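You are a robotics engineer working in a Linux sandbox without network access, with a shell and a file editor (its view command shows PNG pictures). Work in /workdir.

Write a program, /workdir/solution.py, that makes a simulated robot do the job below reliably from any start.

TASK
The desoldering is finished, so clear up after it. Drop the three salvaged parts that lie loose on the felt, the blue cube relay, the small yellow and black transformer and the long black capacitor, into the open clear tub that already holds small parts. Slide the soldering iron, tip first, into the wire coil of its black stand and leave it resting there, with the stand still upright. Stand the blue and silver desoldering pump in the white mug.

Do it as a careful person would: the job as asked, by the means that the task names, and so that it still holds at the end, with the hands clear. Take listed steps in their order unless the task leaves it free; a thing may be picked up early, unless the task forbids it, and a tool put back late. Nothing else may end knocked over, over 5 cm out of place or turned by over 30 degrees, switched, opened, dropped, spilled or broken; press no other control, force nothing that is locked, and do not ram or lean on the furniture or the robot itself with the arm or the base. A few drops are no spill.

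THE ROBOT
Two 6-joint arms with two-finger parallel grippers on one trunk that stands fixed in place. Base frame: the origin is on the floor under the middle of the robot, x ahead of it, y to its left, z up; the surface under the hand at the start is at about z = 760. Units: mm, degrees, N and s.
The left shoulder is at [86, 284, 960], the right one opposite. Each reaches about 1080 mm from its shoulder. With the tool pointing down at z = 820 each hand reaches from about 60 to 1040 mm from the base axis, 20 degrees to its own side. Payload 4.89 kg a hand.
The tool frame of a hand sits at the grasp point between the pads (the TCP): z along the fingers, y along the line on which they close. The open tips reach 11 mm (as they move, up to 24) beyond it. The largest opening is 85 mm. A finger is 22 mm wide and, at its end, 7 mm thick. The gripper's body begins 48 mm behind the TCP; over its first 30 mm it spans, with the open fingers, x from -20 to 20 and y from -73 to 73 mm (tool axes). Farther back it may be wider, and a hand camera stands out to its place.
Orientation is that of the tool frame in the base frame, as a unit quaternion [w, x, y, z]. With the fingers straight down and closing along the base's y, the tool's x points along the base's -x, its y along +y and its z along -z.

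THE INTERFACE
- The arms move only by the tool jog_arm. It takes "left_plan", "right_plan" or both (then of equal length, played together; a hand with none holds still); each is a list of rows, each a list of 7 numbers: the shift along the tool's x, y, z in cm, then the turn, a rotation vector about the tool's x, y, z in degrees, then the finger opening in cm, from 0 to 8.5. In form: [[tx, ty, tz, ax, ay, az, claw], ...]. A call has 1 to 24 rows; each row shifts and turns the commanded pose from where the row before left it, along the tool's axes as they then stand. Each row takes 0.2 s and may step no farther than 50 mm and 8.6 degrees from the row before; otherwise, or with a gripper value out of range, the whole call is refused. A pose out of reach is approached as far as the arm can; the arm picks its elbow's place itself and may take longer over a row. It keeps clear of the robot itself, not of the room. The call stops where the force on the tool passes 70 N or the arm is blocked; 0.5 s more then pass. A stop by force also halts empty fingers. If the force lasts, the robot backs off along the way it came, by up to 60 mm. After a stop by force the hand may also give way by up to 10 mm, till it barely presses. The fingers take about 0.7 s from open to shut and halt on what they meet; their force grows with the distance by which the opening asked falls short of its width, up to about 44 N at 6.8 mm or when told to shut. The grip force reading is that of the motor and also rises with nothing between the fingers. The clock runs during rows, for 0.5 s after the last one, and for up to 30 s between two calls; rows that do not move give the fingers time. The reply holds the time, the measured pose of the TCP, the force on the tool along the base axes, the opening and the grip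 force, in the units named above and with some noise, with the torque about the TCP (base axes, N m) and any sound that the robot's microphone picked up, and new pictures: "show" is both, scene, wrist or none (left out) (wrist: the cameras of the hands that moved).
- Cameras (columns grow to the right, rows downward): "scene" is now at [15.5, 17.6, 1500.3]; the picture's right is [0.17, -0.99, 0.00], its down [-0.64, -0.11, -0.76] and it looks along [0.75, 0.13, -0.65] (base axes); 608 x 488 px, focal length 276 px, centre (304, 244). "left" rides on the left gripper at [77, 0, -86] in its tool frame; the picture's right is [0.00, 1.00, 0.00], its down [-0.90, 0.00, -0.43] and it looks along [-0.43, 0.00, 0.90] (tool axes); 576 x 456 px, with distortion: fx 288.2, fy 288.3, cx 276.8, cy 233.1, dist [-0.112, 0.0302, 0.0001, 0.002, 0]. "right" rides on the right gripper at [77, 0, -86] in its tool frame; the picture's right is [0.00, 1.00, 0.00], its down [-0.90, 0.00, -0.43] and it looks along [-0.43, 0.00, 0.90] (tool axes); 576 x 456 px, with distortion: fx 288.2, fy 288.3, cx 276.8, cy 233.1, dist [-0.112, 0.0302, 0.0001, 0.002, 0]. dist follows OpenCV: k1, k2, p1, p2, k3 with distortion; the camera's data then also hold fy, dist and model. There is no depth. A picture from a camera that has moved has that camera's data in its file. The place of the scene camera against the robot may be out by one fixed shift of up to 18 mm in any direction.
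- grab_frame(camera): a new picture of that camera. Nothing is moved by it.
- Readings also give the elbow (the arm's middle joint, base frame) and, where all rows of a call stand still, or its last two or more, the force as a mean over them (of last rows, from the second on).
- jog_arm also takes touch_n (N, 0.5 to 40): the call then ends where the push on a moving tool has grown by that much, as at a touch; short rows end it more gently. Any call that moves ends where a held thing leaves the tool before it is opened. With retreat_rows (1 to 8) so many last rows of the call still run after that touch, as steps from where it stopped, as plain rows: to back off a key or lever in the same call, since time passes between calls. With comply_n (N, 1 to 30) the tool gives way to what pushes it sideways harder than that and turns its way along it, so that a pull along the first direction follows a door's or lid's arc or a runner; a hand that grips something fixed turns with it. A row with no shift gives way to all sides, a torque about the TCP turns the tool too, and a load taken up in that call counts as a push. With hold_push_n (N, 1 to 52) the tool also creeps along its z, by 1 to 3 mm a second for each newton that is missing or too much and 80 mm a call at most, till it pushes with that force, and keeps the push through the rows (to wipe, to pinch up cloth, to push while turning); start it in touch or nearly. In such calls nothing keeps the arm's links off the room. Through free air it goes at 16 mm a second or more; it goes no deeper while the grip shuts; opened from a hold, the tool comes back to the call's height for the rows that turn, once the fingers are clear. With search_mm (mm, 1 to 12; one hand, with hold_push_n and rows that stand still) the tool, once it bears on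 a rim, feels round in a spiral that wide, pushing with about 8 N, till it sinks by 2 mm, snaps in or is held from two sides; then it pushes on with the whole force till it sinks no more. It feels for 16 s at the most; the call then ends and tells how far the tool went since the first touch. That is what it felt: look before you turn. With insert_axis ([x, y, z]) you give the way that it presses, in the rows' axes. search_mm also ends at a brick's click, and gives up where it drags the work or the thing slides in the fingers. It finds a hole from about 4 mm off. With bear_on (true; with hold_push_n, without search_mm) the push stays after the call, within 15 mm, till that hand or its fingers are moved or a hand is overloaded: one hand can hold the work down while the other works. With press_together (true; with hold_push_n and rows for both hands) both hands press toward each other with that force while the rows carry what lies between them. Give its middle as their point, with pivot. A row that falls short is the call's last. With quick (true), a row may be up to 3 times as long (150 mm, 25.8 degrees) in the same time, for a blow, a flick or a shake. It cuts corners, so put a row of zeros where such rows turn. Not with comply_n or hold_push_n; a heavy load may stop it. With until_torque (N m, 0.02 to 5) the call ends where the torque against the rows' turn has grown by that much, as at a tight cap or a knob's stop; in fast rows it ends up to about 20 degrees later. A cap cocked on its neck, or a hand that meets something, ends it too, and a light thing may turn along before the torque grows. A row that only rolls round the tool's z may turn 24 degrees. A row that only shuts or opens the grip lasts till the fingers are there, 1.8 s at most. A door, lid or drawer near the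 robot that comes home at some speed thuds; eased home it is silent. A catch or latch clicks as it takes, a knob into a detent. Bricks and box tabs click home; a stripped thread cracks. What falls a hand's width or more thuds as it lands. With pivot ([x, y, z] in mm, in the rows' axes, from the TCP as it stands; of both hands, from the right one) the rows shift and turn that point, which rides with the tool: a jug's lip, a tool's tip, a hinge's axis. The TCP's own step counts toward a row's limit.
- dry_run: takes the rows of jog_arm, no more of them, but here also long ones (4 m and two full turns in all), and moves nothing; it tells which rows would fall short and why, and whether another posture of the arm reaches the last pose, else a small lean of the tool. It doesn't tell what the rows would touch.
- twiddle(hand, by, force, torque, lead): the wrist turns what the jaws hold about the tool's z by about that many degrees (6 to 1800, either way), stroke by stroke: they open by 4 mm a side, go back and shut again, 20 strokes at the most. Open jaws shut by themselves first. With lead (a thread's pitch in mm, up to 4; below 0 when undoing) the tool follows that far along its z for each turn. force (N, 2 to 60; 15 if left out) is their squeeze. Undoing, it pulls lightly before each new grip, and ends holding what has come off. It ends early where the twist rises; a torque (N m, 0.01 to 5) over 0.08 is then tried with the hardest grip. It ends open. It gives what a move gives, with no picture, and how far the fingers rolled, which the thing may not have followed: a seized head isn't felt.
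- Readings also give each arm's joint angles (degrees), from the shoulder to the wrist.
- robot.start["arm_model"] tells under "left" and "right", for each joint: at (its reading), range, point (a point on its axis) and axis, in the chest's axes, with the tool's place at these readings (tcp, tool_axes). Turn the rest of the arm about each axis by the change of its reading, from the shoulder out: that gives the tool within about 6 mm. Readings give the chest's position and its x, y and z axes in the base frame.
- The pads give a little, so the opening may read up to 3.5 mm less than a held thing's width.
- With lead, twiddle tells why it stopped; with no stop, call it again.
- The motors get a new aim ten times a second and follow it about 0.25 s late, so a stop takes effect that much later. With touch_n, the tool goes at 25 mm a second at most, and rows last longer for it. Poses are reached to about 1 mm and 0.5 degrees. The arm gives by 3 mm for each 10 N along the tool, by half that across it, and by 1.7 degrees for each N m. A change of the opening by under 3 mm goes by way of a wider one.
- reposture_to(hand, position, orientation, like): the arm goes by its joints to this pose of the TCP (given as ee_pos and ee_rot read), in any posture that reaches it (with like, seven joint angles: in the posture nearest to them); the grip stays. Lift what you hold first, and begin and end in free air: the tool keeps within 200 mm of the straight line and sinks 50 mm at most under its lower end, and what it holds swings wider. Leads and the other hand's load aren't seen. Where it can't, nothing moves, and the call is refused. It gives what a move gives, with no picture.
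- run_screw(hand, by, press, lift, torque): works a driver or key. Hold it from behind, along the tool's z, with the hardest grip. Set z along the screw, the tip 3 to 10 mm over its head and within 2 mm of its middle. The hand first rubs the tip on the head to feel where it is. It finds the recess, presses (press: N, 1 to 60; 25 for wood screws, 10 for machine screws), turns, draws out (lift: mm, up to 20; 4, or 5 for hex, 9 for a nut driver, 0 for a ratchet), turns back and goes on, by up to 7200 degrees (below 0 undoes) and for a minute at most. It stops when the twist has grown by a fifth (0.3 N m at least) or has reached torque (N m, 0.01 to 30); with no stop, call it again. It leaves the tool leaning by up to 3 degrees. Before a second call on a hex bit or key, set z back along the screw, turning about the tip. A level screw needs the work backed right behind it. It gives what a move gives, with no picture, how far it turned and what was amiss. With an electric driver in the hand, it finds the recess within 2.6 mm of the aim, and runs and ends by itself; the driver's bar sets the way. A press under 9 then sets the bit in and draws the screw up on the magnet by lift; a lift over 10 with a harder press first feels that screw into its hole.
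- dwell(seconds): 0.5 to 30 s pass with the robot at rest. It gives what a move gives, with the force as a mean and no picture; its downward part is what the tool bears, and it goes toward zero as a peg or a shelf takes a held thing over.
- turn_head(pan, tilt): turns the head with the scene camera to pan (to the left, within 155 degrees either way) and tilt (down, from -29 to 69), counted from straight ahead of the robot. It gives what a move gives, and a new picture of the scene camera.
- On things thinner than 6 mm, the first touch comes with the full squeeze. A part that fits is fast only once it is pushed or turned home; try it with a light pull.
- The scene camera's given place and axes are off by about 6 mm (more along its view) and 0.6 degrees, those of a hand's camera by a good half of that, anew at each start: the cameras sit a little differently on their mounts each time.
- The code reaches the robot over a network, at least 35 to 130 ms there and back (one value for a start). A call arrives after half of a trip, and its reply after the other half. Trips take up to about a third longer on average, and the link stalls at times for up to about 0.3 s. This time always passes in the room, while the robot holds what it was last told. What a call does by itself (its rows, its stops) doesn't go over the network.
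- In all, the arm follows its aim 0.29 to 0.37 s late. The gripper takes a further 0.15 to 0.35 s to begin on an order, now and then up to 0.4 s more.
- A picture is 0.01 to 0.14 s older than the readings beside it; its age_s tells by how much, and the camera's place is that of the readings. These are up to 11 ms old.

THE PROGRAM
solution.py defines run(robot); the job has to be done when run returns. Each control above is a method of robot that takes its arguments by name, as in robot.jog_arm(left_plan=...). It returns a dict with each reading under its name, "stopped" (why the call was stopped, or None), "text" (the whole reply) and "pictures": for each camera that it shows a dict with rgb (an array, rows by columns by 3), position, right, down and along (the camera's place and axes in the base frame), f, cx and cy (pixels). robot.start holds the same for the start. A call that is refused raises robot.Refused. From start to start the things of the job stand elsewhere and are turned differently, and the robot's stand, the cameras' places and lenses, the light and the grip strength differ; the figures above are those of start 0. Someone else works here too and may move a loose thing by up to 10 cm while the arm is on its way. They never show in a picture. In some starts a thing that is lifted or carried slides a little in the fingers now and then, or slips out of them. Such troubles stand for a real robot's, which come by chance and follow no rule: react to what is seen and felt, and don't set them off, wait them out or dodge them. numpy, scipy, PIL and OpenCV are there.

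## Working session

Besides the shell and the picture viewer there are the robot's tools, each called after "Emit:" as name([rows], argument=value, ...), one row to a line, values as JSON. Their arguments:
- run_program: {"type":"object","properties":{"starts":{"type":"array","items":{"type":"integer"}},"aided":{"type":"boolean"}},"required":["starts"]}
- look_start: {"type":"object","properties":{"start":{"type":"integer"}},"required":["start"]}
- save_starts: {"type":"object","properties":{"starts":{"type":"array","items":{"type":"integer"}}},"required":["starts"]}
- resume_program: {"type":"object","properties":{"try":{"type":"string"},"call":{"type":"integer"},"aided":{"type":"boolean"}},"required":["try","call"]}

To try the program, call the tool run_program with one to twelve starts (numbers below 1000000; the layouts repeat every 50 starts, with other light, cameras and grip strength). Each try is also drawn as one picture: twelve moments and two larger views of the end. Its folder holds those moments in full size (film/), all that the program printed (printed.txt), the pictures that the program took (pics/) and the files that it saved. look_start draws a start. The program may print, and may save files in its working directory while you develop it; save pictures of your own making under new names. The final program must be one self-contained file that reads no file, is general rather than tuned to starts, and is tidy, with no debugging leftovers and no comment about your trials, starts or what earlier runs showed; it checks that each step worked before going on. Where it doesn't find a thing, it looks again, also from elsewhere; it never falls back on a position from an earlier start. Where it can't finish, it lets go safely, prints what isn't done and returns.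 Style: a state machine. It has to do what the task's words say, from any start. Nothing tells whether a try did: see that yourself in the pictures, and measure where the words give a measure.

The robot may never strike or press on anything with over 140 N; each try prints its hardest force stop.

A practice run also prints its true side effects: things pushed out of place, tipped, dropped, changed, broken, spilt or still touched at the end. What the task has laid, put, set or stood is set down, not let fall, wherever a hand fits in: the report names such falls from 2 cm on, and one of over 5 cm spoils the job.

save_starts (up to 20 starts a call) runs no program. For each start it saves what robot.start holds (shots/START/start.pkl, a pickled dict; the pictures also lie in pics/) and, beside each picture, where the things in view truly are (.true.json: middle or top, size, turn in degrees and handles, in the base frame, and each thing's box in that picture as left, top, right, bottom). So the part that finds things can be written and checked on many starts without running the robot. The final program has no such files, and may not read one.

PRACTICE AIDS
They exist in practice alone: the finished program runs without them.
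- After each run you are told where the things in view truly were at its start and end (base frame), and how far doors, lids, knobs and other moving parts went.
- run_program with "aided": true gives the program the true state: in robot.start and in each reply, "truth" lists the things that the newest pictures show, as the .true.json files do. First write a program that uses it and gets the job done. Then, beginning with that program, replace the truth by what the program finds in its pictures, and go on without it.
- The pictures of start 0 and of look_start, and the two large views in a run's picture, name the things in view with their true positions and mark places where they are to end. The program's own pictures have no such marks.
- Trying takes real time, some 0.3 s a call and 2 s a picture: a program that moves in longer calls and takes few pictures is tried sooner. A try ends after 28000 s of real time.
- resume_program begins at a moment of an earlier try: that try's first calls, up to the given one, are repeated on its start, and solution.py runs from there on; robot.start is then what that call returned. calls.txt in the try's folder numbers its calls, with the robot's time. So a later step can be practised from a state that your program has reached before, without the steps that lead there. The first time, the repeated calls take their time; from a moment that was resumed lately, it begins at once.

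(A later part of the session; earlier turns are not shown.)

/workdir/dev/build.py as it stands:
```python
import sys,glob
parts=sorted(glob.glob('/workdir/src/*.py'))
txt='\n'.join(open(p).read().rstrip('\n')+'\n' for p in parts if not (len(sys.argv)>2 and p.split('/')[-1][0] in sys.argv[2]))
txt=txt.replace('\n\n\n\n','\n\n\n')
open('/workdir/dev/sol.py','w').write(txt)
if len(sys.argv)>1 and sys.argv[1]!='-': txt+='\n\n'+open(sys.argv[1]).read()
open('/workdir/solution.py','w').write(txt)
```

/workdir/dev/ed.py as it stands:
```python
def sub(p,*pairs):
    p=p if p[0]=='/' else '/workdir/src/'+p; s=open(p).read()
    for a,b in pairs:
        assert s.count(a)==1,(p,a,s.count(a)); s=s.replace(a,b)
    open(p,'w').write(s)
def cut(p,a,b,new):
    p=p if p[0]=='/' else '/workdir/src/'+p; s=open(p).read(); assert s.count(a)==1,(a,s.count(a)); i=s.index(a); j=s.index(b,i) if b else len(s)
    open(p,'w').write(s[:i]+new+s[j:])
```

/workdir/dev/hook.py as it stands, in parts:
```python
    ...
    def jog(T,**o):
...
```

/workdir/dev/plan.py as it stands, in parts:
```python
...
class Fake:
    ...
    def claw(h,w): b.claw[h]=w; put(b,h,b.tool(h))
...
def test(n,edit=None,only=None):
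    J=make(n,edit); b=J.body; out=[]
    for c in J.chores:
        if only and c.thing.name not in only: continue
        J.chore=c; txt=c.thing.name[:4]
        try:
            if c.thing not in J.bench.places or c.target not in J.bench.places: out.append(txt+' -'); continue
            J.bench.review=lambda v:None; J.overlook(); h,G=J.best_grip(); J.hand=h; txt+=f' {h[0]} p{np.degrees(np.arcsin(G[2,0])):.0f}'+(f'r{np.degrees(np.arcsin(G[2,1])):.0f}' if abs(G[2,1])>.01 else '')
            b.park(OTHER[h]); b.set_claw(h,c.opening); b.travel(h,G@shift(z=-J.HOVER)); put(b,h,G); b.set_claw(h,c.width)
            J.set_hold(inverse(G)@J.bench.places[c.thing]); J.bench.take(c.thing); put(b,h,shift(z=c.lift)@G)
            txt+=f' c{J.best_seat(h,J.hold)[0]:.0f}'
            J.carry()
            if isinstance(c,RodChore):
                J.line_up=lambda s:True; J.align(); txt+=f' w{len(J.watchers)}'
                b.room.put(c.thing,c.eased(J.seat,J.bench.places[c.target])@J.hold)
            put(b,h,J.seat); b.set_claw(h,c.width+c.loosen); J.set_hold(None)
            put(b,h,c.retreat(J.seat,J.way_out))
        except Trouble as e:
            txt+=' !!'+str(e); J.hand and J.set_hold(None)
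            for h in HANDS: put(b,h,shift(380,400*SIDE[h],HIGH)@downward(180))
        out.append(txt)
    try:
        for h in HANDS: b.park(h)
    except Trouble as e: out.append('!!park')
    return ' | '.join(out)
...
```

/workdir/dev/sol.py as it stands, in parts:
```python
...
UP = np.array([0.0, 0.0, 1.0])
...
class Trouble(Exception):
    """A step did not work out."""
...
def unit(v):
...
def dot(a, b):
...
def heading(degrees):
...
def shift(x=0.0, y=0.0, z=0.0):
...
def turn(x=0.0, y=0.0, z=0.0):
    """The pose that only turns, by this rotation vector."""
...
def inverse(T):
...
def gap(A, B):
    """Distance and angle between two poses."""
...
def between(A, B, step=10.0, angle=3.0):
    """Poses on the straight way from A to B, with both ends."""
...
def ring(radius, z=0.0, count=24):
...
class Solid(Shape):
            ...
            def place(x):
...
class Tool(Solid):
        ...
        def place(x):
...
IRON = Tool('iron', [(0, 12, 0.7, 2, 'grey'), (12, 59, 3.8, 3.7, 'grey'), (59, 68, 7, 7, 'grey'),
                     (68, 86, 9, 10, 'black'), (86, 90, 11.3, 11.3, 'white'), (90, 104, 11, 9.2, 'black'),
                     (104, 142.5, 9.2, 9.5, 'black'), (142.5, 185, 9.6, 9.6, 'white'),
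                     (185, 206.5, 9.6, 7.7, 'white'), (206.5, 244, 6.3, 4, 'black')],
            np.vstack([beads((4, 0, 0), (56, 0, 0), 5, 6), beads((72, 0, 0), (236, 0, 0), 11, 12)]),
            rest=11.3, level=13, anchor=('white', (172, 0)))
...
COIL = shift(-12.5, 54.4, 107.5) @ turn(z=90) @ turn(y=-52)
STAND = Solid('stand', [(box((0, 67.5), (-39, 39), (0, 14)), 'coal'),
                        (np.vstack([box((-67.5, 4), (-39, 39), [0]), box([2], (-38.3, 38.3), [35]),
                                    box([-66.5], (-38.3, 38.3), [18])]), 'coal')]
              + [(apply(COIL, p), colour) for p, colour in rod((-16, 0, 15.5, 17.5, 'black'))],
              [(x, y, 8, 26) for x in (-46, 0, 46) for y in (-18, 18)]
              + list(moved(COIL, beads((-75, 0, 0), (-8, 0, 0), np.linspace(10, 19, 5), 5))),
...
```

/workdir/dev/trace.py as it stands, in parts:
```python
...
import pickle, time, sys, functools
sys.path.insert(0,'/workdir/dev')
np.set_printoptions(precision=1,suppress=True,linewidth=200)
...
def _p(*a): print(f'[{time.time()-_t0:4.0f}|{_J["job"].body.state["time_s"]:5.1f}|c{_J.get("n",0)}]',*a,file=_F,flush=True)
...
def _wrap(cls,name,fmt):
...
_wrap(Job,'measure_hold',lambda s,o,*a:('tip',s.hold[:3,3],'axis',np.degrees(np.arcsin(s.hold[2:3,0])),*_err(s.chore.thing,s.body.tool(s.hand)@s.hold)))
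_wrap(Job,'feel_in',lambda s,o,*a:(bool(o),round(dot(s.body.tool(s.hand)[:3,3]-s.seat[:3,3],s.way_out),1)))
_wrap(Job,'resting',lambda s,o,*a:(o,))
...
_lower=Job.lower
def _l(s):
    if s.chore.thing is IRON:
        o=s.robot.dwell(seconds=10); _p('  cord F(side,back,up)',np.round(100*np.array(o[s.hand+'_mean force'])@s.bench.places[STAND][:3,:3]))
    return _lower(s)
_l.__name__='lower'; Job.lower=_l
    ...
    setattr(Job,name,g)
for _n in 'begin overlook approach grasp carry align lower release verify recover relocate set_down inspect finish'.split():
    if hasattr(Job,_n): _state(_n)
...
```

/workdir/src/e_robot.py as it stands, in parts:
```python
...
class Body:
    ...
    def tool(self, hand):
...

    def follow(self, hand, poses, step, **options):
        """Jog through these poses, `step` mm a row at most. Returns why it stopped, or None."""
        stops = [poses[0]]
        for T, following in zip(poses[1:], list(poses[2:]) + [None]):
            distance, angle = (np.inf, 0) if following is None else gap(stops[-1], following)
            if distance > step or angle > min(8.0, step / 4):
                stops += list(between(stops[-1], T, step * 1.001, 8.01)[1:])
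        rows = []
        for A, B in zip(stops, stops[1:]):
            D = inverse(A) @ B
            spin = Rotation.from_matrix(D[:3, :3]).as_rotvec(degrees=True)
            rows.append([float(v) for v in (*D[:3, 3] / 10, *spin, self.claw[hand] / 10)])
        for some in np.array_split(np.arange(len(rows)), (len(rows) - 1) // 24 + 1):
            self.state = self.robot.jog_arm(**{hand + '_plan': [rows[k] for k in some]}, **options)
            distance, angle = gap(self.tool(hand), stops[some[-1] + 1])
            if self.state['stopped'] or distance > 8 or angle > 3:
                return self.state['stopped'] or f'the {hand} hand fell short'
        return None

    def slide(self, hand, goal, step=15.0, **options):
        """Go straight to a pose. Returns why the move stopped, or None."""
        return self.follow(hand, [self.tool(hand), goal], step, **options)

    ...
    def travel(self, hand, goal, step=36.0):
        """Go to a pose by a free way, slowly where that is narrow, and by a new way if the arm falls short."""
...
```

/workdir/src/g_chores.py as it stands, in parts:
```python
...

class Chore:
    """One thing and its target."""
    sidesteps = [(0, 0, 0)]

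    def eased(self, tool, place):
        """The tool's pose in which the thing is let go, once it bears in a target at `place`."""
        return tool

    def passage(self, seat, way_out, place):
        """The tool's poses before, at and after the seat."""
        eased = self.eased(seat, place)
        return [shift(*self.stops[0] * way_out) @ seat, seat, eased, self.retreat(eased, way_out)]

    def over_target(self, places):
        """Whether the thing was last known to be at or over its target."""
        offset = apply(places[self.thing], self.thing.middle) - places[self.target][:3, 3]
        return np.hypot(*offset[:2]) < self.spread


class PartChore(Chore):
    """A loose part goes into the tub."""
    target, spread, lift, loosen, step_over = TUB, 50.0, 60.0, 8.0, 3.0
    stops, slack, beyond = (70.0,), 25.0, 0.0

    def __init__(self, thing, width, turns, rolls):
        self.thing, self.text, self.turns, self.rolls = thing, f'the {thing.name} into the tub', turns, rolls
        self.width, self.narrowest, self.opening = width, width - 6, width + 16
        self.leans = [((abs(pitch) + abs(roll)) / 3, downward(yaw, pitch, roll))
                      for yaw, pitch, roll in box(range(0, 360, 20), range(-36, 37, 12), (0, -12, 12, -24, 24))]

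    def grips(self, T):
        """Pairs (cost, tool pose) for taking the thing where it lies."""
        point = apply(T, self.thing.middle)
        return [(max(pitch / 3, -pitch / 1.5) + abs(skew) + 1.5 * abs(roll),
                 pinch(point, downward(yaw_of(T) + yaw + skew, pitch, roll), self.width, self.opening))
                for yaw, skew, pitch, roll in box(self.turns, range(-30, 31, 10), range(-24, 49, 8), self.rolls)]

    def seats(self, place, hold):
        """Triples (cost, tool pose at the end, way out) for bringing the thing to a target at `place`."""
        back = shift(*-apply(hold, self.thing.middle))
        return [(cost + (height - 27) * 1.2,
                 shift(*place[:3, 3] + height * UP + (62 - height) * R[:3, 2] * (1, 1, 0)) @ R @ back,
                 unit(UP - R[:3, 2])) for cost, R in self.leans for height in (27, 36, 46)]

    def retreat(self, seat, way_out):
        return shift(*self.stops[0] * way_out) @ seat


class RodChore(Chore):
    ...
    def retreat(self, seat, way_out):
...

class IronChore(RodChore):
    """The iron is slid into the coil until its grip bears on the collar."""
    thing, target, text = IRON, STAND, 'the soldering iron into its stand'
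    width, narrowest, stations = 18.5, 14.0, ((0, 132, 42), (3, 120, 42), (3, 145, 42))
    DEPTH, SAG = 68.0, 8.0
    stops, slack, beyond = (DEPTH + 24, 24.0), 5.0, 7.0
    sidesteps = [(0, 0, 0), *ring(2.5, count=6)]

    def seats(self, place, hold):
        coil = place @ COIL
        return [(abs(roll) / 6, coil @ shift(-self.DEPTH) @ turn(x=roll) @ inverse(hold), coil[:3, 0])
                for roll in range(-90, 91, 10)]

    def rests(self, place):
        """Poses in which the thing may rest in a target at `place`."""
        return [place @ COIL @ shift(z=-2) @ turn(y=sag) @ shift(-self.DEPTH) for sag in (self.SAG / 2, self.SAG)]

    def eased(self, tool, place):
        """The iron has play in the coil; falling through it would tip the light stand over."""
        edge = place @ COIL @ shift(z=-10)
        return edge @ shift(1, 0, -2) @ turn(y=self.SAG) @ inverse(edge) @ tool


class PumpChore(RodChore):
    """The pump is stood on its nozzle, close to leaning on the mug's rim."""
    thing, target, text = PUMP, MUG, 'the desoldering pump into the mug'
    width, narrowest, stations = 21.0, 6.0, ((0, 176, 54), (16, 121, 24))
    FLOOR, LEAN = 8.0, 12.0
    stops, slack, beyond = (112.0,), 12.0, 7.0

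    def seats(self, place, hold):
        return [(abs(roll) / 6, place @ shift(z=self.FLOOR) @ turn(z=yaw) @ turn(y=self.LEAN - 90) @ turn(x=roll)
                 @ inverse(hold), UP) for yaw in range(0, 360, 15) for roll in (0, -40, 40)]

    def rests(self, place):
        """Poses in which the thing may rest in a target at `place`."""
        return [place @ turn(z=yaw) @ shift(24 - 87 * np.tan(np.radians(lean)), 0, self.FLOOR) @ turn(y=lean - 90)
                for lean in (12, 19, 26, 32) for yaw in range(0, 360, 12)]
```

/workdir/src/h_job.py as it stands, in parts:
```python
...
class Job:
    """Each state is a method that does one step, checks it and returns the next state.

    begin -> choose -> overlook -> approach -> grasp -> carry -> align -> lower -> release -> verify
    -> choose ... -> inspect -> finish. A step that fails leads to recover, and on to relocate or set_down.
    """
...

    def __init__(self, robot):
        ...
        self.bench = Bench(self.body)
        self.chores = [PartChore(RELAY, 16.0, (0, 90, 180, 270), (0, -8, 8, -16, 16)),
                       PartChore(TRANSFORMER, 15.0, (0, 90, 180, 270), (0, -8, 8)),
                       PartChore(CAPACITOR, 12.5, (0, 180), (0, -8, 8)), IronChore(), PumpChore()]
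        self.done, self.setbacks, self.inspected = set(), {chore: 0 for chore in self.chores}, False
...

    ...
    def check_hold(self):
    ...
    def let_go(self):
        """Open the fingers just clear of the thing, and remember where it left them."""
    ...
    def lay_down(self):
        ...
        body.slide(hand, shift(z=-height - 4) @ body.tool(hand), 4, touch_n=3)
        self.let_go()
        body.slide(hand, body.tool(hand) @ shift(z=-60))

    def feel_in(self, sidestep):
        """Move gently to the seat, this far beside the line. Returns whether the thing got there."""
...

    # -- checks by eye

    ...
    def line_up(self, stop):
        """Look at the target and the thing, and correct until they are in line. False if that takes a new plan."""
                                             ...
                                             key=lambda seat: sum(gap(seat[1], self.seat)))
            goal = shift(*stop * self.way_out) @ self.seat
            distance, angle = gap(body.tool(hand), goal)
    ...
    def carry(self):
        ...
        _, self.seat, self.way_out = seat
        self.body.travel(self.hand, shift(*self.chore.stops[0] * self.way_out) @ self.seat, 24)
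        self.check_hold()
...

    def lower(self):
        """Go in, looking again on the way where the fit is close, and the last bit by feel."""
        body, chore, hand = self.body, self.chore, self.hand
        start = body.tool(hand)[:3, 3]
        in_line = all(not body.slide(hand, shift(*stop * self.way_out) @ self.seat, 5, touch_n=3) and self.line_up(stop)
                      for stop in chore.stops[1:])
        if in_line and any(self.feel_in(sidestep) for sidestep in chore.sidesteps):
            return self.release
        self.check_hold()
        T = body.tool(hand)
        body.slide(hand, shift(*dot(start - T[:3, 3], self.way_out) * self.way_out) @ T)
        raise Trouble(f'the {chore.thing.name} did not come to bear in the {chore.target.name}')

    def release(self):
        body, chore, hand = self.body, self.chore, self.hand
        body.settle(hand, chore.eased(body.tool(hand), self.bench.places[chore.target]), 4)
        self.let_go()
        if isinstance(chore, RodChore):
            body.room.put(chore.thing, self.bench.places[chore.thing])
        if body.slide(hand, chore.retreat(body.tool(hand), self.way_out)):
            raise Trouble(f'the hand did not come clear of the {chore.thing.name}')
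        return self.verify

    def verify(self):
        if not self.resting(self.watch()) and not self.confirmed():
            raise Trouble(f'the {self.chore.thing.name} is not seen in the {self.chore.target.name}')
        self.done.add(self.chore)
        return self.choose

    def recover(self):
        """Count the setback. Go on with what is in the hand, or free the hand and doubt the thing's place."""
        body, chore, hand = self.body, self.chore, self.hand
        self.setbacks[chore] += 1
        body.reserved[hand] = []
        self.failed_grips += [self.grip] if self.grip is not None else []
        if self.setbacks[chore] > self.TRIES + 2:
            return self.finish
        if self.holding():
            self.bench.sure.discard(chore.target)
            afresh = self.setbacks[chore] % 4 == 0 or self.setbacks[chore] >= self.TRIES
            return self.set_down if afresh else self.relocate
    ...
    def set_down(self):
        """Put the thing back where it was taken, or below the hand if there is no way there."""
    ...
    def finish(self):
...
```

```bash
cd /workdir; cp -r src /tmp/src_before_seat; cat > /tmp/e1.py <<'E'
import sys; sys.path.insert(0,'/workdir/dev')
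from ed import *
cut('e_robot.py','    def follow(self','    def slide(self','''    def jog(self, hand, poses, **options):
        """One call, with a row from each of these poses to the next. Returns why it stopped, or None."""
        rows = []
        for A, B in zip(poses, poses[1:]):
            D = inverse(A) @ B
            spin = Rotation.from_matrix(D[:3, :3]).as_rotvec(degrees=True)
            rows.append([float(v) for v in (*D[:3, 3] / 10, *spin, self.claw[hand] / 10)])
        self.state = self.robot.jog_arm(**{hand + '_plan': rows}, **options)
        return self.state['stopped']

    def follow(self, hand, poses, step, **options):
        """Jog through these poses, `step` mm a row at most. Returns why it stopped, or None."""
        stops = [poses[0]]
        for T, following in zip(poses[1:], list(poses[2:]) + [None]):
            distance, angle = (np.inf, 0) if following is None else gap(stops[-1], following)
            if distance > step or angle > min(8.0, step / 4):
                stops += list(between(stops[-1], T, step * 1.001, 8.01)[1:])
        for rows in np.array_split(np.arange(len(stops) - 1), (len(stops) - 2) // 24 + 1):
            stopped = self.jog(hand, stops[rows[0]:rows[-1] + 2], **options)
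            distance, angle = gap(self.tool(hand), stops[rows[-1] + 1])
            if stopped or distance > 8 or angle > 3:
                return stopped or f'the {hand} hand fell short'
        return None

''')
cut('g_chores.py','class Chore:','    def over_target','''class Chore:
    """One thing and its target."""
    touch = 2.2

    def passage(self, seat, way_out, place):
        """The tool's poses before, at and after the seat in a target at `place`."""
        return [shift(*self.stops[0] * way_out) @ seat, seat, self.retreat(seat, way_out)]

    def arrived(self, short, met):
        """Whether the thing is in its target, this far short of the seat and having met something or not."""
        return short < self.slack

''')
cut('g_chores.py','class IronChore','class PumpChore','''class IronChore(RodChore):
    """The iron's seat is where its grip meets the collar; from there it is worked home, up to its white ring."""
    thing, target, text = IRON, STAND, 'the soldering iron into its stand'
    width, narrowest, stations = 18.5, 14.0, ((0, 132, 42), (3, 120, 42), (3, 145, 42))
    DEPTH, HOME, SAG, TWIST = 68.0, 17.0, 8.0, 12.0
    stops, slack, beyond, touch = (DEPTH + 24, 24.0), 12.0, 4.0, 1.5

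    def seats(self, place, hold):
        """The grip is a close fit, and slides in freely at these angles about its axis."""
        coil = place @ COIL
        return [(abs(roll) / 6, coil @ shift(-self.DEPTH) @ turn(x=roll) @ inverse(hold), coil[:3, 0])
                for roll in (-67.5, -22.5, 22.5, 67.5)]

    def passage(self, seat, way_out, place):
        coil, home = place @ COIL, shift(*-self.HOME * way_out) @ seat
        twisted = [coil @ turn(x=angle) @ inverse(coil) @ seat for angle in (-self.TWIST, self.TWIST)]
        return super().passage(seat, way_out, place) + [home, self.eased(seat, place), *twisted]

    def wiggles(self):
        """Runs of poses in the iron's own frame: at first still, then on a spiral with a growing twist."""
        k = np.maximum(np.arange(-5, 151), 0)
        radii, twists = 0.27 * np.sqrt(k), np.clip(k / 8 - 3, 0, self.TWIST) * np.sin(k * np.pi / 8)
        poses = [shift(0, r * np.cos(7 * r), r * np.sin(7 * r)) @ turn(x=a) for r, a in zip(radii, twists)]
        return list(np.reshape(poses, (-1, 6, 4, 4)))

    def eased(self, tool, place):
        """Short of home the iron has play in the coil, and falling through it would tip the light stand over."""
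        edge = place @ COIL @ shift(z=-10)
        return edge @ shift(1, 0, -2) @ turn(y=self.SAG) @ inverse(edge) @ tool

    def rests(self, place):
        """Poses in which the thing may rest in a target at `place`."""
        return [place @ COIL @ shift(z=-sag / 4) @ turn(y=sag) @ shift(-self.DEPTH - sunk)
                for sunk, sag in ((self.HOME, 2), (self.HOME / 2, 3), (0, self.SAG / 2), (0, self.SAG))]


''')
sub('g_chores.py',('''    def rests(self, place):
        """Poses in which the thing may rest in a target at `place`."""
        return [place @ turn(z=yaw)''','''    def arrived(self, short, met):
        return met and short < self.slack

    def rests(self, place):
        """Poses in which the thing may rest in a target at `place`."""
        return [place @ turn(z=yaw)'''))
cut('h_job.py','    def feel_in','    # -- checks by eye','''    def short(self):
        """How far the tool is from the seat, along the way in."""
        return dot(self.body.tool(self.hand)[:3, 3] - self.seat[:3, 3], self.way_out)

    def drawn(self, T, short):
        """A tool pose, slid along the way in until it is this far from the seat."""
        return shift(*(short - dot(T[:3, 3] - self.seat[:3, 3], self.way_out)) * self.way_out) @ T

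''')
cut('h_job.py','    def lower(self)','        self.let_go()\n        if isinstance','''    def lower(self):
        """Go in, looking again on the way where the fit is close, and the last bit by feel."""
        body, chore, hand = self.body, self.chore, self.hand
        for stop in chore.stops[1:]:
            if body.slide(hand, self.drawn(self.seat, stop), 5, touch_n=3) or not self.line_up(stop):
                return self.back_out
        body.slide(hand, self.drawn(self.seat, 14), 5, touch_n=3)
        met = body.slide(hand, self.drawn(self.seat, -chore.beyond), 1.2, touch_n=chore.touch)
        self.check_hold()
        if not chore.arrived(self.short(), met):
            return self.back_out
        return self.work_in if chore.target is STAND else self.release

    def work_in(self):
        """Press the iron in lightly, and wiggle it ever more widely wherever it does not sink."""
        body, chore, hand = self.body, self.chore, self.hand
        centre, wiggles = body.tool(hand), chore.wiggles()
        while wiggles and self.short() > -chore.HOME - 8:
            before = self.short()
            poses = self.drawn(centre, before) @ self.hold @ wiggles.pop(0) @ inverse(self.hold)
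            body.jog(hand, [body.tool(hand), *poses], hold_push_n=2.0, insert_axis=(-self.hold[:3, 0]).tolist())
            self.check_hold()
            if self.short() < before - 1.0:
                centre, wiggles = body.tool(hand), chore.wiggles()
            elif self.short() < 4 - chore.HOME:
                return self.release
        if wiggles or self.short() > 4:
            return self.back_out
        if self.short() > -6:
            body.slide(hand, chore.eased(self.drawn(centre, self.short()), self.bench.places[STAND]), 4)
        return self.release

    def back_out(self):
        self.check_hold()
        self.body.slide(self.hand, self.drawn(self.body.tool(self.hand), self.chore.stops[0]), 5)
        raise Trouble(f'the {self.chore.thing.name} did not come to bear in the {self.chore.target.name}')

    def release(self):
        body, chore, hand = self.body, self.chore, self.hand
''')
sub('h_job.py',('''lower -> release -> verify
    -> choose ... -> inspect -> finish. A step that fails leads to recover, and on to relocate or set_down.''','''lower (-> work_in) -> release
    -> verify -> choose ... -> inspect -> finish. A step that fails leads (by back_out) to recover, and on to
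    relocate or set_down.'''),("goal = shift(*stop * self.way_out) @ self.seat","goal = self.drawn(self.seat, stop)"),
("self.body.travel(self.hand, shift(*self.chore.stops[0] * self.way_out) @ self.seat, 24)","self.body.travel(self.hand, self.drawn(self.seat, self.chore.stops[0]), 24)"))
sub('/workdir/dev/trace.py',("_wrap(Job,'feel_in',lambda s,o,*a:(bool(o),round(dot(s.body.tool(s.hand)[:3,3]-s.seat[:3,3],s.way_out),1)))",
"""def _where():
    j=_J['job']; C=j.bench.places[STAND]@COIL; p=(inverse(C)@j.body.tool(j.hand)@j.hold@shift(68))[:3,3]; return np.array([68-p[0],p[1],p[2]])
_W=[]
_wrap(Body,'jog',lambda s,o,*a,**k:_W.append(_where()) if 'hold_push_n' in k else None)
_wrap(Job,'work_in',lambda s,o:(o.__name__,*[f'{w[0]:.0f}' for w in _W],'uv',_W[-1][1:],_W.clear() or ''))"""),
("""    if s.chore.thing is IRON:
        o=s.robot.dwell(seconds=10); _p('  cord F(side,back,up)',np.round(100*np.array(o[s.hand+'_mean force'])@s.bench.places[STAND][:3,:3]))
    return _lower(s)""","""    o=_lower(s)
    if s.chore.thing is IRON: _p('  touch at',_where())
    return o"""),("align lower release","align lower work_in back_out release"))
sub('/workdir/dev/plan.py',("c.eased(J.seat,J.bench.places[c.target])@J.hold","J.seat@J.hold"))
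E
python /tmp/e1.py; : > dev/hook.py; python dev/build.py; cd dev; time python plan.py
```

```text
0 rela l p-8 c11 | tran l p0r8 c6 | capa r p0 c9 | iron r p42 c6 w2 | pump l p24 c3 w1
1 rela l p0 c7 | tran l p0 c5 | capa l p-16 c1 | iron l p-6 c22 w2 | pump r p-24 c4 w2
2 rela r p8 c17 | tran r p0 c18 | capa r p0 c16 | iron r p42 c11 w2 | pump r p30 c3 w2
3 rela r p48r-11 c6 | tran r p8 c9 | capa r p0 c9 | iron l p30 c7 w2 | pump l p42 c2 w2
4 rela l p0 c7 | tran l p8 c5 | capa l p-8 c5 | iron r p42 c9 w2 | pump l p30 c2 w2
5 rela r p0 c9 | tran r p0 c6 | capa r p0 c4 | iron r p30 c10 w2 | pump r p18 c6 w2
6 rela r p-8 c52 | tran r p0 c54 | capa r p0 c53 | iron r p42 c6 w2 | pump r p6 c4 w2
7 rela r p32 c13 | tran r p0 c17 | capa r p0 c16 | iron r p42 c13 w2 | pump r p18 c3 w2
8 rela r p0 c16 | tran r p0 c18 | capa r p0 c16 | iron r p42 c6 w2 | pump r p24 c3 w2
9 rela r p0 c15 | tran r p0 c13 | capa r p0 c12 | iron r p42 c6 w2 | pump r p18 c3 w2
10 rela r p0 c22 | tran r p0 c20 | capa r p0 c16 | iron l p30 c9 w2 | pump l p30 c3 w2
11 rela r p0 c14 | tran r p0 c12 | capa r p0 c11 | iron r p42 c10 w2 | pump r p18 c4 w2
12 rela - | tran r p0 c26 | capa r p0 c24 | iron r p42 c6 w2 | pump r p18 c3 w2
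13 rela l p40 c5 | tran l p0r8 c6 | capa r p0 c15 | iron r p42 c12 w2 | pump l p18 c3 w2
14 rela r p0 c16 | tran r p0 c13 | capa r p0 c11 | iron r p-12 c10 w2 | pump l p30 c3 w2
15 rela r p-8 c3 | tran r p0 c6 | capa r p0 c4 | iron r p42 c7 w2 | pump r p30 c3 w2
16 rela l p0 c27 | tran l p8 c25 | capa r p0 c24 | iron r p30 c11 w2 | pump l p30 c3 w2
17 rela r p0 c7 | tran r p0 c7 | capa r p0 c5 | iron r p42 c7 w2 | pump r p30 c3 w2
18 rela r p0 c34 | tran r p0 c35 | capa r p0 c32 | iron r p42 c7 w2 | pump l p18 c3 w2
19 rela l p0 c38 | tran l p8 c35 | capa r p0 c34 | iron r p42 c9 w2 | pump l p30 c3 w2
20 rela l p-8 c3 | tran l p0 c4 | capa l p16 c2 | iron l p-6 c20 w2 | pump r p30 c3 w2
21 rela r p0 c12 | tran r p0 c11 | capa r p0 c10 | iron r p42 c6 w2 | pump r p30 c3 w2
22 rela r p0 c14 | tran r p0 c10 | capa r p0 c9 | iron r p42 c11 w2 | pump r p18 c4 w2
23 rela r p0 c16 | tran r p0 c12 | capa r p0 c11 | iron r p42 c6 w2 | pump l p30 c4 w2
24 rela r p0 c14 | tran r p0 c15 | capa r p0 c13 | iron r p42 c10 w2 | pump l p30 c3 w2
25 rela r p0 c8 | tran r p0 c5 | capa r p0 c3 | iron r p42 c9 w2 | pump r p24 c3 w1
26 rela l p8 c6 | tran l p0r8 c2 | capa r p0 c3 | iron r p42 c11 w2 | pump r p24 c3 w2
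27 rela r p0 c27 | tran r p0 c27 | capa r p0 c23 | iron r p30 c11 w2 | pump l p30 c3 w2
28 rela l p48r5 c9 | tran r p0 c4 | capa r p0r8 c3 | iron r p42 c6 w2 | pump r p30 c3 w2
29 rela l p0 c36 | tran l p8 c32 | capa r p0 c65 | iron r p30 c11 w2 | pump l p30 c3 w2
real	5m49.274s
user	9m48.861s
sys	0m49.627s
```

```bash
cd /workdir; cat > /tmp/e2.py <<'E'
import sys; sys.path.insert(0,'/workdir/dev')
from ed import *
sub('g_chores.py',('''    """A loose part goes into the tub."""''','''    """A loose part goes into the tub, to its own side of it if there is room."""'''),
('def __init__(self, thing, width, turns, rolls):','def __init__(self, thing, width, turns, rolls, side):'),
('''        self.width, self.narrowest, self.opening = width, width - 6, width + 16
''','''        self.width, self.narrowest, self.opening = width, width - 6, width + 16
        self.spots = ((0, 12 * heading(side)), (8, np.zeros(3)))
'''),
('''        return [(cost + (height - 27) * 1.2,
                 shift(*place[:3, 3] + height * UP + (62 - height) * R[:3, 2] * (1, 1, 0)) @ R @ back,
                 unit(UP - R[:3, 2])) for cost, R in self.leans for height in (27, 36, 46)]''',
'''        return [(cost + extra + (height - 27) * 1.2,
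                 shift(*place[:3, 3] + spot + height * UP + (62 - height) * R[:3, 2] * (1, 1, 0)) @ R @ back,
                 unit(UP - R[:3, 2]))
                for cost, R in self.leans for extra, spot in self.spots for height in (27, 36, 46)]'''))
sub('h_job.py',('(0, -8, 8, -16, 16)),','(0, -8, 8, -16, 16), 0),'),('(0, 90, 180, 270), (0, -8, 8)),','(0, 90, 180, 270), (0, -8, 8), 120),'),('(0, 180), (0, -8, 8)),','(0, 180), (0, -8, 8), 240),'))
E
python /tmp/e2.py; python dev/build.py dev/trace.py
```

```text
(no output)
```

Emit:
run_program(starts=[1,21,4,11], aided=true)

```text
start 1: the program ran to its end; ended at 689 s after 268 calls; force stops 0; side effects: none; picture: runs/038_start1/film.png
truly, at the start (base frame, mm): small yellow transformer middle [780.0, -80.0, 768.0], turned 90.0 degrees; clear parts tub middle [657.0, -217.0, 788.0], turned 163.0 degrees; blue relay middle [770.0, 71.0, 767.0], turned 178.0 degrees; long black capacitor middle [880.0, -70.0, 766.0], turned 90.0 degrees; soldering iron middle [912.0, 220.0, 771.0], turned -69.0 degrees; iron stand coil top [654.0, 127.0, 803.0], turned 63.0 degrees; blue desoldering pump middle [821.0, 23.0, 773.0], turned -170.0 degrees; mug middle [564.0, -34.0, 807.0], turned -5.0 degrees; soldering iron stand middle [651.0, 142.0, 818.0], turned 63.0 degrees; lid middle [515.0, -180.0, 812.0], turned 90.0 degrees; brass wool middle [635.0, 300.0, 781.0], slid to -0.0 (shut 0.0, open 14.0); brass wool tip cleaner middle [635.0, 300.0, 775.0], turned 90.0 degrees; lidded spare tub middle [515.0, -180.0, 787.0], turned 90.0 degrees; solder wire reel middle [548.0, 413.0, 774.0], turned 70.0 degrees; black flux brush middle [469.0, 272.0, 764.0], turned 93.0 degrees; black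 speaker cabinet middle [739.0, -427.0, 945.0], turned 90.0 degrees
truly, at the end (base frame, mm): small yellow transformer middle [647.0, -202.0, 775.0], turned -70.0 degrees; clear parts tub middle [657.0, -217.0, 788.0], turned 163.0 degrees; blue relay middle [666.0, -217.0, 771.0], turned 40.0 degrees; long black capacitor middle [644.0, -234.0, 777.0], turned 129.0 degrees; soldering iron middle [588.0, 161.0, 895.0], turned 154.0 degrees; iron stand coil top [656.0, 126.0, 803.0], turned 63.0 degrees; blue desoldering pump middle [549.0, -10.0, 856.0], turned 89.0 degrees; mug middle [564.0, -34.0, 807.0], turned -5.0 degrees; soldering iron stand middle [652.0, 142.0, 818.0], turned 63.0 degrees; lid middle [270.0, -695.0, 970.0], turned 120.0 degrees; blue box capacitor middle [367.0, 352.0, 770.0], turned 90.0 degrees; black relay middle [362.0, 327.0, 771.0], turned 90.0 degrees; yellow taped choke middle [334.0, 310.0, 770.0], turned 90.0 degrees; sponge middle [510.0, -400.0, 776.0]; green power supply board middle [350.0, 300.0, 769.0], turned 90.0 degrees; cross screwdriver middle [480.0, 510.0, 775.0], turned 92.0 degrees
truly, parts that move: brass wool slides from 0 (shut) to 14 (open) mm: -0 at the start, -0 to -0 on the way, -0 at the end; desoldering pump plunger slides from 0 (shut) to 48 (open) mm: 45 at the start, 45 to 45 on the way, 45 at the end; soldering iron heat dial turns from 0 (shut) to 250 (open) degrees: 150 at the start, 150 to 150 on the way, 150 at the end; desoldering pump release button slides from 0 (shut) to 3 (open) mm: -0 at the start, -0 to -0 on the way, -0 at the end; tweezers leg turns from 0 (shut) to 5 (open) degrees: -0 at the start, -0 to -0 on the way, -0 at the end; left bench drawer slides from 0 (shut) to 320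 (open) mm: 92 at the start, 92 to 92 on the way, 92 at the end
approach: the pump is no longer there

start 21: the program ran to its end; ended at 488 s after 195 calls; force stops 0; side effects: none; picture: runs/038_start21/film.png
truly, at the start (base frame, mm): small yellow transformer middle [570.0, 180.0, 768.0], turned -90.0 degrees; clear parts tub middle [686.0, 249.0, 788.0], turned 3.0 degrees; blue relay middle [671.0, 102.0, 767.0], turned 23.0 degrees; long black capacitor middle [470.0, 170.0, 766.0], turned -90.0 degrees; soldering iron middle [530.0, -173.0, 771.0], turned 70.0 degrees; iron stand coil top [696.0, -27.0, 803.0], turned -117.0 degrees; blue desoldering pump middle [529.0, 71.0, 770.0], turned -1.0 degrees; mug middle [828.0, 131.0, 807.0], turned -73.0 degrees; soldering iron stand middle [699.0, -42.0, 818.0], turned -117.0 degrees; black speaker cabinet middle [611.0, 527.0, 945.0], turned -90.0 degrees; soldering iron heat dial middle [549.0, -119.0, 780.0], turned to 150.0 degrees (shut 0.0, open 250.0); desoldering pump release button middle [524.0, 71.0, 784.0], slid to -0.0 (shut 0.0, open 3.0); desoldering pump plunger middle [565.0, 70.0, 774.0], slid to 45.0 (shut 0.0, open 48.0); brass wool middle [715.0, -200.0, 781.0], slid to -0.0 (shut 0.0, open 14.0); black capacitor middle [662.0, 264.0, 770.0], turned 128.0 degrees; pale yellow disc capacitor middle [707.0, 255.0, 776.0], turned 22.0 degrees
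truly, at the end (base frame, mm): small yellow transformer middle [692.0, 277.0, 770.0], turned -37.0 degrees; clear parts tub middle [686.0, 249.0, 788.0], turned 3.0 degrees; blue relay middle [706.0, 228.0, 777.0], turned -99.0 degrees; long black capacitor middle [672.0, 245.0, 778.0], turned -69.0 degrees; soldering iron middle [771.0, -57.0, 894.0], turned -23.0 degrees; iron stand coil top [701.0, -28.0, 803.0], turned -113.0 degrees; blue desoldering pump middle [836.0, 168.0, 856.0], turned 51.0 degrees; mug middle [828.0, 131.0, 807.0], turned -73.0 degrees; soldering iron stand middle [705.0, -43.0, 818.0], turned -113.0 degrees; black speaker cabinet middle [611.0, 527.0, 945.0], turned -90.0 degrees; penlight battery middle [450.0, -470.0, 767.0], turned -90.0 degrees; penlight battery middle [490.0, -470.0, 767.0], turned -82.0 degrees
truly, parts that move: soldering iron heat dial turns from 0 (shut) to 250 (open) degrees: 150 at the start, 150 to 150 on the way, 150 at the end; desoldering pump release button slides from 0 (shut) to 3 (open) mm: -0 at the start, -0 to -0 on the way, -0 at the end; desoldering pump plunger slides from 0 (shut) to 48 (open) mm: 45 at the start, 45 to 45 on the way, 45 at the end; brass wool slides from 0 (shut) to 14 (open) mm: -0 at the start, -0 to -0 on the way, -0 at the end; tweezers leg turns from 0 (shut) to 5 (open) degrees: -0 at the start, -0 to -0 on the way, -0 at the end

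start 4: the program ran to its end; ended at 495 s after 204 calls; force stops 0; side effects: none; picture: runs/038_start4/film.png
truly, at the start (base frame, mm): small yellow transformer middle [620.0, 180.0, 768.0], turned -90.0 degrees; clear parts tub middle [775.0, 142.0, 788.0], turned 27.0 degrees; blue relay middle [530.0, 19.0, 767.0], turned 138.0 degrees; long black capacitor middle [520.0, 170.0, 766.0], turned -90.0 degrees; soldering iron middle [662.0, -315.0, 771.0], turned -90.0 degrees; iron stand coil top [746.0, -27.0, 803.0], turned -117.0 degrees; blue desoldering pump middle [579.0, 71.0, 770.0], turned -1.0 degrees; mug middle [940.0, 136.0, 807.0], turned 84.0 degrees; soldering iron stand middle [749.0, -42.0, 818.0], turned -117.0 degrees; black speaker cabinet middle [661.0, 527.0, 945.0], turned -90.0 degrees; rosin lump middle [618.0, 300.0, 764.0], turned -90.0 degrees; soldering iron heat dial middle [662.0, -372.0, 780.0], turned to 150.0 degrees (shut 0.0, open 250.0); black capacitor middle [747.0, 146.0, 770.0], turned 152.0 degrees; lid middle [885.0, 280.0, 812.0], turned -90.0 degrees; dark green capacitor middle [788.0, 170.0, 770.0], turned 27.0 degrees; dark purple capacitor middle [773.0, 150.0, 770.0], turned 76.0 degrees
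truly, at the end (base frame, mm): small yellow transformer middle [775.0, 173.0, 772.0], turned 77.0 degrees; clear parts tub middle [775.0, 142.0, 788.0], turned 27.0 degrees; blue relay middle [787.0, 130.0, 772.0], turned 77.0 degrees; long black capacitor middle [768.0, 133.0, 776.0], turned 115.0 degrees; soldering iron middle [814.0, -61.0, 894.0], turned -26.0 degrees; iron stand coil top [746.0, -27.0, 803.0], turned -116.0 degrees; blue desoldering pump middle [957.0, 133.0, 856.0], turned 31.0 degrees; mug middle [940.0, 136.0, 807.0], turned 84.0 degrees; soldering iron stand middle [750.0, -43.0, 818.0], turned -116.0 degrees; black speaker cabinet middle [661.0, 527.0, 945.0], turned -90.0 degrees
truly, parts that move: soldering iron heat dial turns from 0 (shut) to 250 (open) degrees: 150 at the start, 150 to 150 on the way, 150 at the end; brass wool slides from 0 (shut) to 14 (open) mm: -0 at the start, -0 to -0 on the way, -0 at the end; desoldering pump release button slides from 0 (shut) to 3 (open) mm: -0 at the start, -0 to -0 on the way, -0 at the end; desoldering pump plunger slides from 0 (shut) to 48 (open) mm: 45 at the start, 45 to 45 on the way, 45 at the end; left bench drawer slides from 0 (shut) to 320 (open) mm: 92 at the start, 92 to 92 on the way, 92 at the end; tweezers leg turns from 0 (shut) to 5 (open) degrees: -0 at the start, -0 to -0 on the way, -0 at the end

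start 11: the program ran to its end; ended at 510 s after 201 calls; force stops 0; side effects: none; picture: runs/038_start11/film.png
truly, at the start (base frame, mm): small yellow transformer middle [620.0, 180.0, 768.0], turned -90.0 degrees; clear parts tub middle [710.0, 255.0, 788.0], turned -66.0 degrees; blue relay middle [467.0, 196.0, 767.0], turned -76.0 degrees; long black capacitor middle [520.0, 170.0, 766.0], turned -90.0 degrees; soldering iron middle [506.0, -267.0, 771.0], turned -69.0 degrees; iron stand coil top [746.0, -27.0, 803.0], turned -117.0 degrees; blue desoldering pump middle [579.0, 71.0, 770.0], turned -1.0 degrees; mug middle [899.0, 128.0, 807.0], turned 44.0 degrees; soldering iron stand middle [749.0, -42.0, 818.0], turned -117.0 degrees; black speaker cabinet middle [661.0, 528.0, 945.0], turned -90.0 degrees; soldering iron heat dial middle [527.0, -320.0, 780.0], turned to 150.0 degrees (shut 0.0, open 250.0); desoldering pump release button middle [574.0, 71.0, 784.0], slid to -0.0 (shut 0.0, open 3.0); rosin lump middle [618.0, 300.0, 764.0], turned -90.0 degrees; desoldering pump plunger middle [615.0, 70.0, 774.0], slid to 45.0 (shut 0.0, open 48.0); brass wool middle [765.0, -200.0, 781.0], slid to -0.0 (shut 0.0, open 14.0); brass wool tip cleaner middle [765.0, -200.0, 775.0], turned -90.0 degrees
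truly, at the end (base frame, mm): small yellow transformer middle [707.0, 270.0, 773.0], turned -123.0 degrees; clear parts tub middle [710.0, 255.0, 788.0], turned -66.0 degrees; blue relay middle [736.0, 257.0, 771.0], turned 77.0 degrees; long black capacitor middle [703.0, 246.0, 776.0], turned 145.0 degrees; soldering iron middle [811.0, -61.0, 894.0], turned -28.0 degrees; iron stand coil top [744.0, -26.0, 803.0], turned -117.0 degrees; blue desoldering pump middle [896.0, 138.0, 856.0], turned 63.0 degrees; mug middle [899.0, 128.0, 807.0], turned 44.0 degrees; soldering iron stand middle [748.0, -42.0, 818.0], turned -117.0 degrees; black speaker cabinet middle [661.0, 528.0, 945.0], turned -90.0 degrees; penlight battery middle [500.0, -470.0, 767.0], turned -90.0 degrees
truly, parts that move: soldering iron heat dial turns from 0 (shut) to 250 (open) degrees: 150 at the start, 150 to 150 on the way, 150 at the end; desoldering pump release button slides from 0 (shut) to 3 (open) mm: -0 at the start, -0 to -0 on the way, -0 at the end; desoldering pump plunger slides from 0 (shut) to 48 (open) mm: 45 at the start, 45 to 45 on the way, 45 at the end; brass wool slides from 0 (shut) to 14 (open) mm: -0 at the start, -0 to -0 on the way, -0 at the end; tweezers leg turns from 0 (shut) to 5 (open) degrees: -0 at the start, -0 to -0 on the way, -0 at the end; left bench drawer slides from 0 (shut) to 320 (open) mm: 92 at the start, 92 to 92 on the way, 92 at the end
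```

```bash
cd /workdir; for r in 1 21 4 11; do echo == $r; grep -E "touch at|work_in|!!|MOVED|fit_free|END" runs/038_start$r/trace.txt | sed -e 's/  */ /g' | cut -c1-170; done
```

```text
== 1
[ 439|365.7|c144] touch at [70.7 -0.1 0.1]
[ 459|385.6|c154] work_in release 71 71 73 75 77 80 82 85 87 88 uv [0. 0.2] 
[ 466|389.7|c157] fit_free iron 0.88 moved [1.3 1.1] elev 49 err [ 0.4 -0.9 -3.2 -0.1] tilt 52
[ 487|417.7|c166] !! Trouble('the pump is no longer there')
[ 682|651.0|c259] fit_free pump 0.79 moved [11.6 5.3] elev 55 err [-0.6 -1.7 2.2 2.5] tilt 88
[ 698|673.9|c265] fit_free iron 0.86 moved [2. 0.8] elev 51 err [ 0.6 -1.7 1.6 -0.2] tilt 52
[ 706|680.7|c267] fit_free pump 0.67 moved [13.3 7.8] elev 50 err [-0.6 1.9 -4.4 7. ] tilt 88
[ 711|689.1|c268] END
== 21
[ 438|356.5|c144] touch at [69. 1.3 -0.6]
[ 450|368.5|c150] work_in release 73 78 81 83 84 84 uv [ 0.4 -0.3] 
[ 458|373.0|c154] fit_free iron 0.88 moved [2.3 1.5] elev 48 err [-1.6 0.3 -0.6 -0.2] tilt 52
[ 529|447.4|c185] fit_free pump 0.91 moved [13.8 6.7] elev 51 err [-0.3 -0.9 1. -1.6] tilt 65
[ 541|463.4|c189] fit_free iron 0.88 moved [3.6 0.9] elev 51 err [-0.3 0.4 -0.5 -0.3] tilt 52
[ 548|468.8|c191] fit_free pump 0.89 moved [20. 9.8] elev 62 err [-0.5 0.8 7.3 0.6] tilt 65
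[ 560|488.0|c195] END
== 4
[ 421|353.1|c145] touch at [67.3 0.5 0.1]
[ 447|377.9|c158] work_in release 67 67 68 68 68 71 73 74 76 78 80 82 82 uv [-0.3 -1.6] 
[ 455|382.0|c162] fit_free iron 0.83 moved [3. 1.5] elev 48 err [-1. 0.9 0.6 -0.5] tilt 52
[ 529|458.3|c196] fit_free pump 0.91 moved [19.6 9.2] elev 50 err [-2.1 -1.2 2.3 -1.2] tilt 63
[ 541|473.7|c200] fit_free iron 0.88 moved [7.5 2.8] elev 53 err [-0.1 1.3 -0.6 -0.2] tilt 52
[ 552|485.9|c203] fit_free pump 0.92 moved [18.2 10. ] elev 49 err [ 1.2 -0. 0.7 -1.1] tilt 63
[ 558|494.5|c204] END
== 11
[ 449|365.3|c144] touch at [68.4 0.5 1.7]
[ 475|388.9|c156] work_in release 69 69 69 69 70 71 75 78 81 84 86 86 uv [-0.9 -0.1] 
[ 482|392.9|c160] fit_free iron 0.86 moved [2.8 1.9] elev 48 err [-1.2 -0. -1.2 1.1] tilt 52
[ 556|465.9|c190] fit_free pump 0.88 moved [6.2 2.8] elev 55 err [-0.8 -0.8 0.9 -1.4] tilt 58
[ 572|486.0|c196] fit_free iron 0.84 moved [1.8 0.8] elev 50 err [-0.2 -0.1 -0. 1.5] tilt 52
[ 583|499.4|c199] fit_free pump 0.97 moved [15.6 6.5] elev 52 err [1.3 0. 6.1 0.2] tilt 58
[ 590|509.6|c201] END
```

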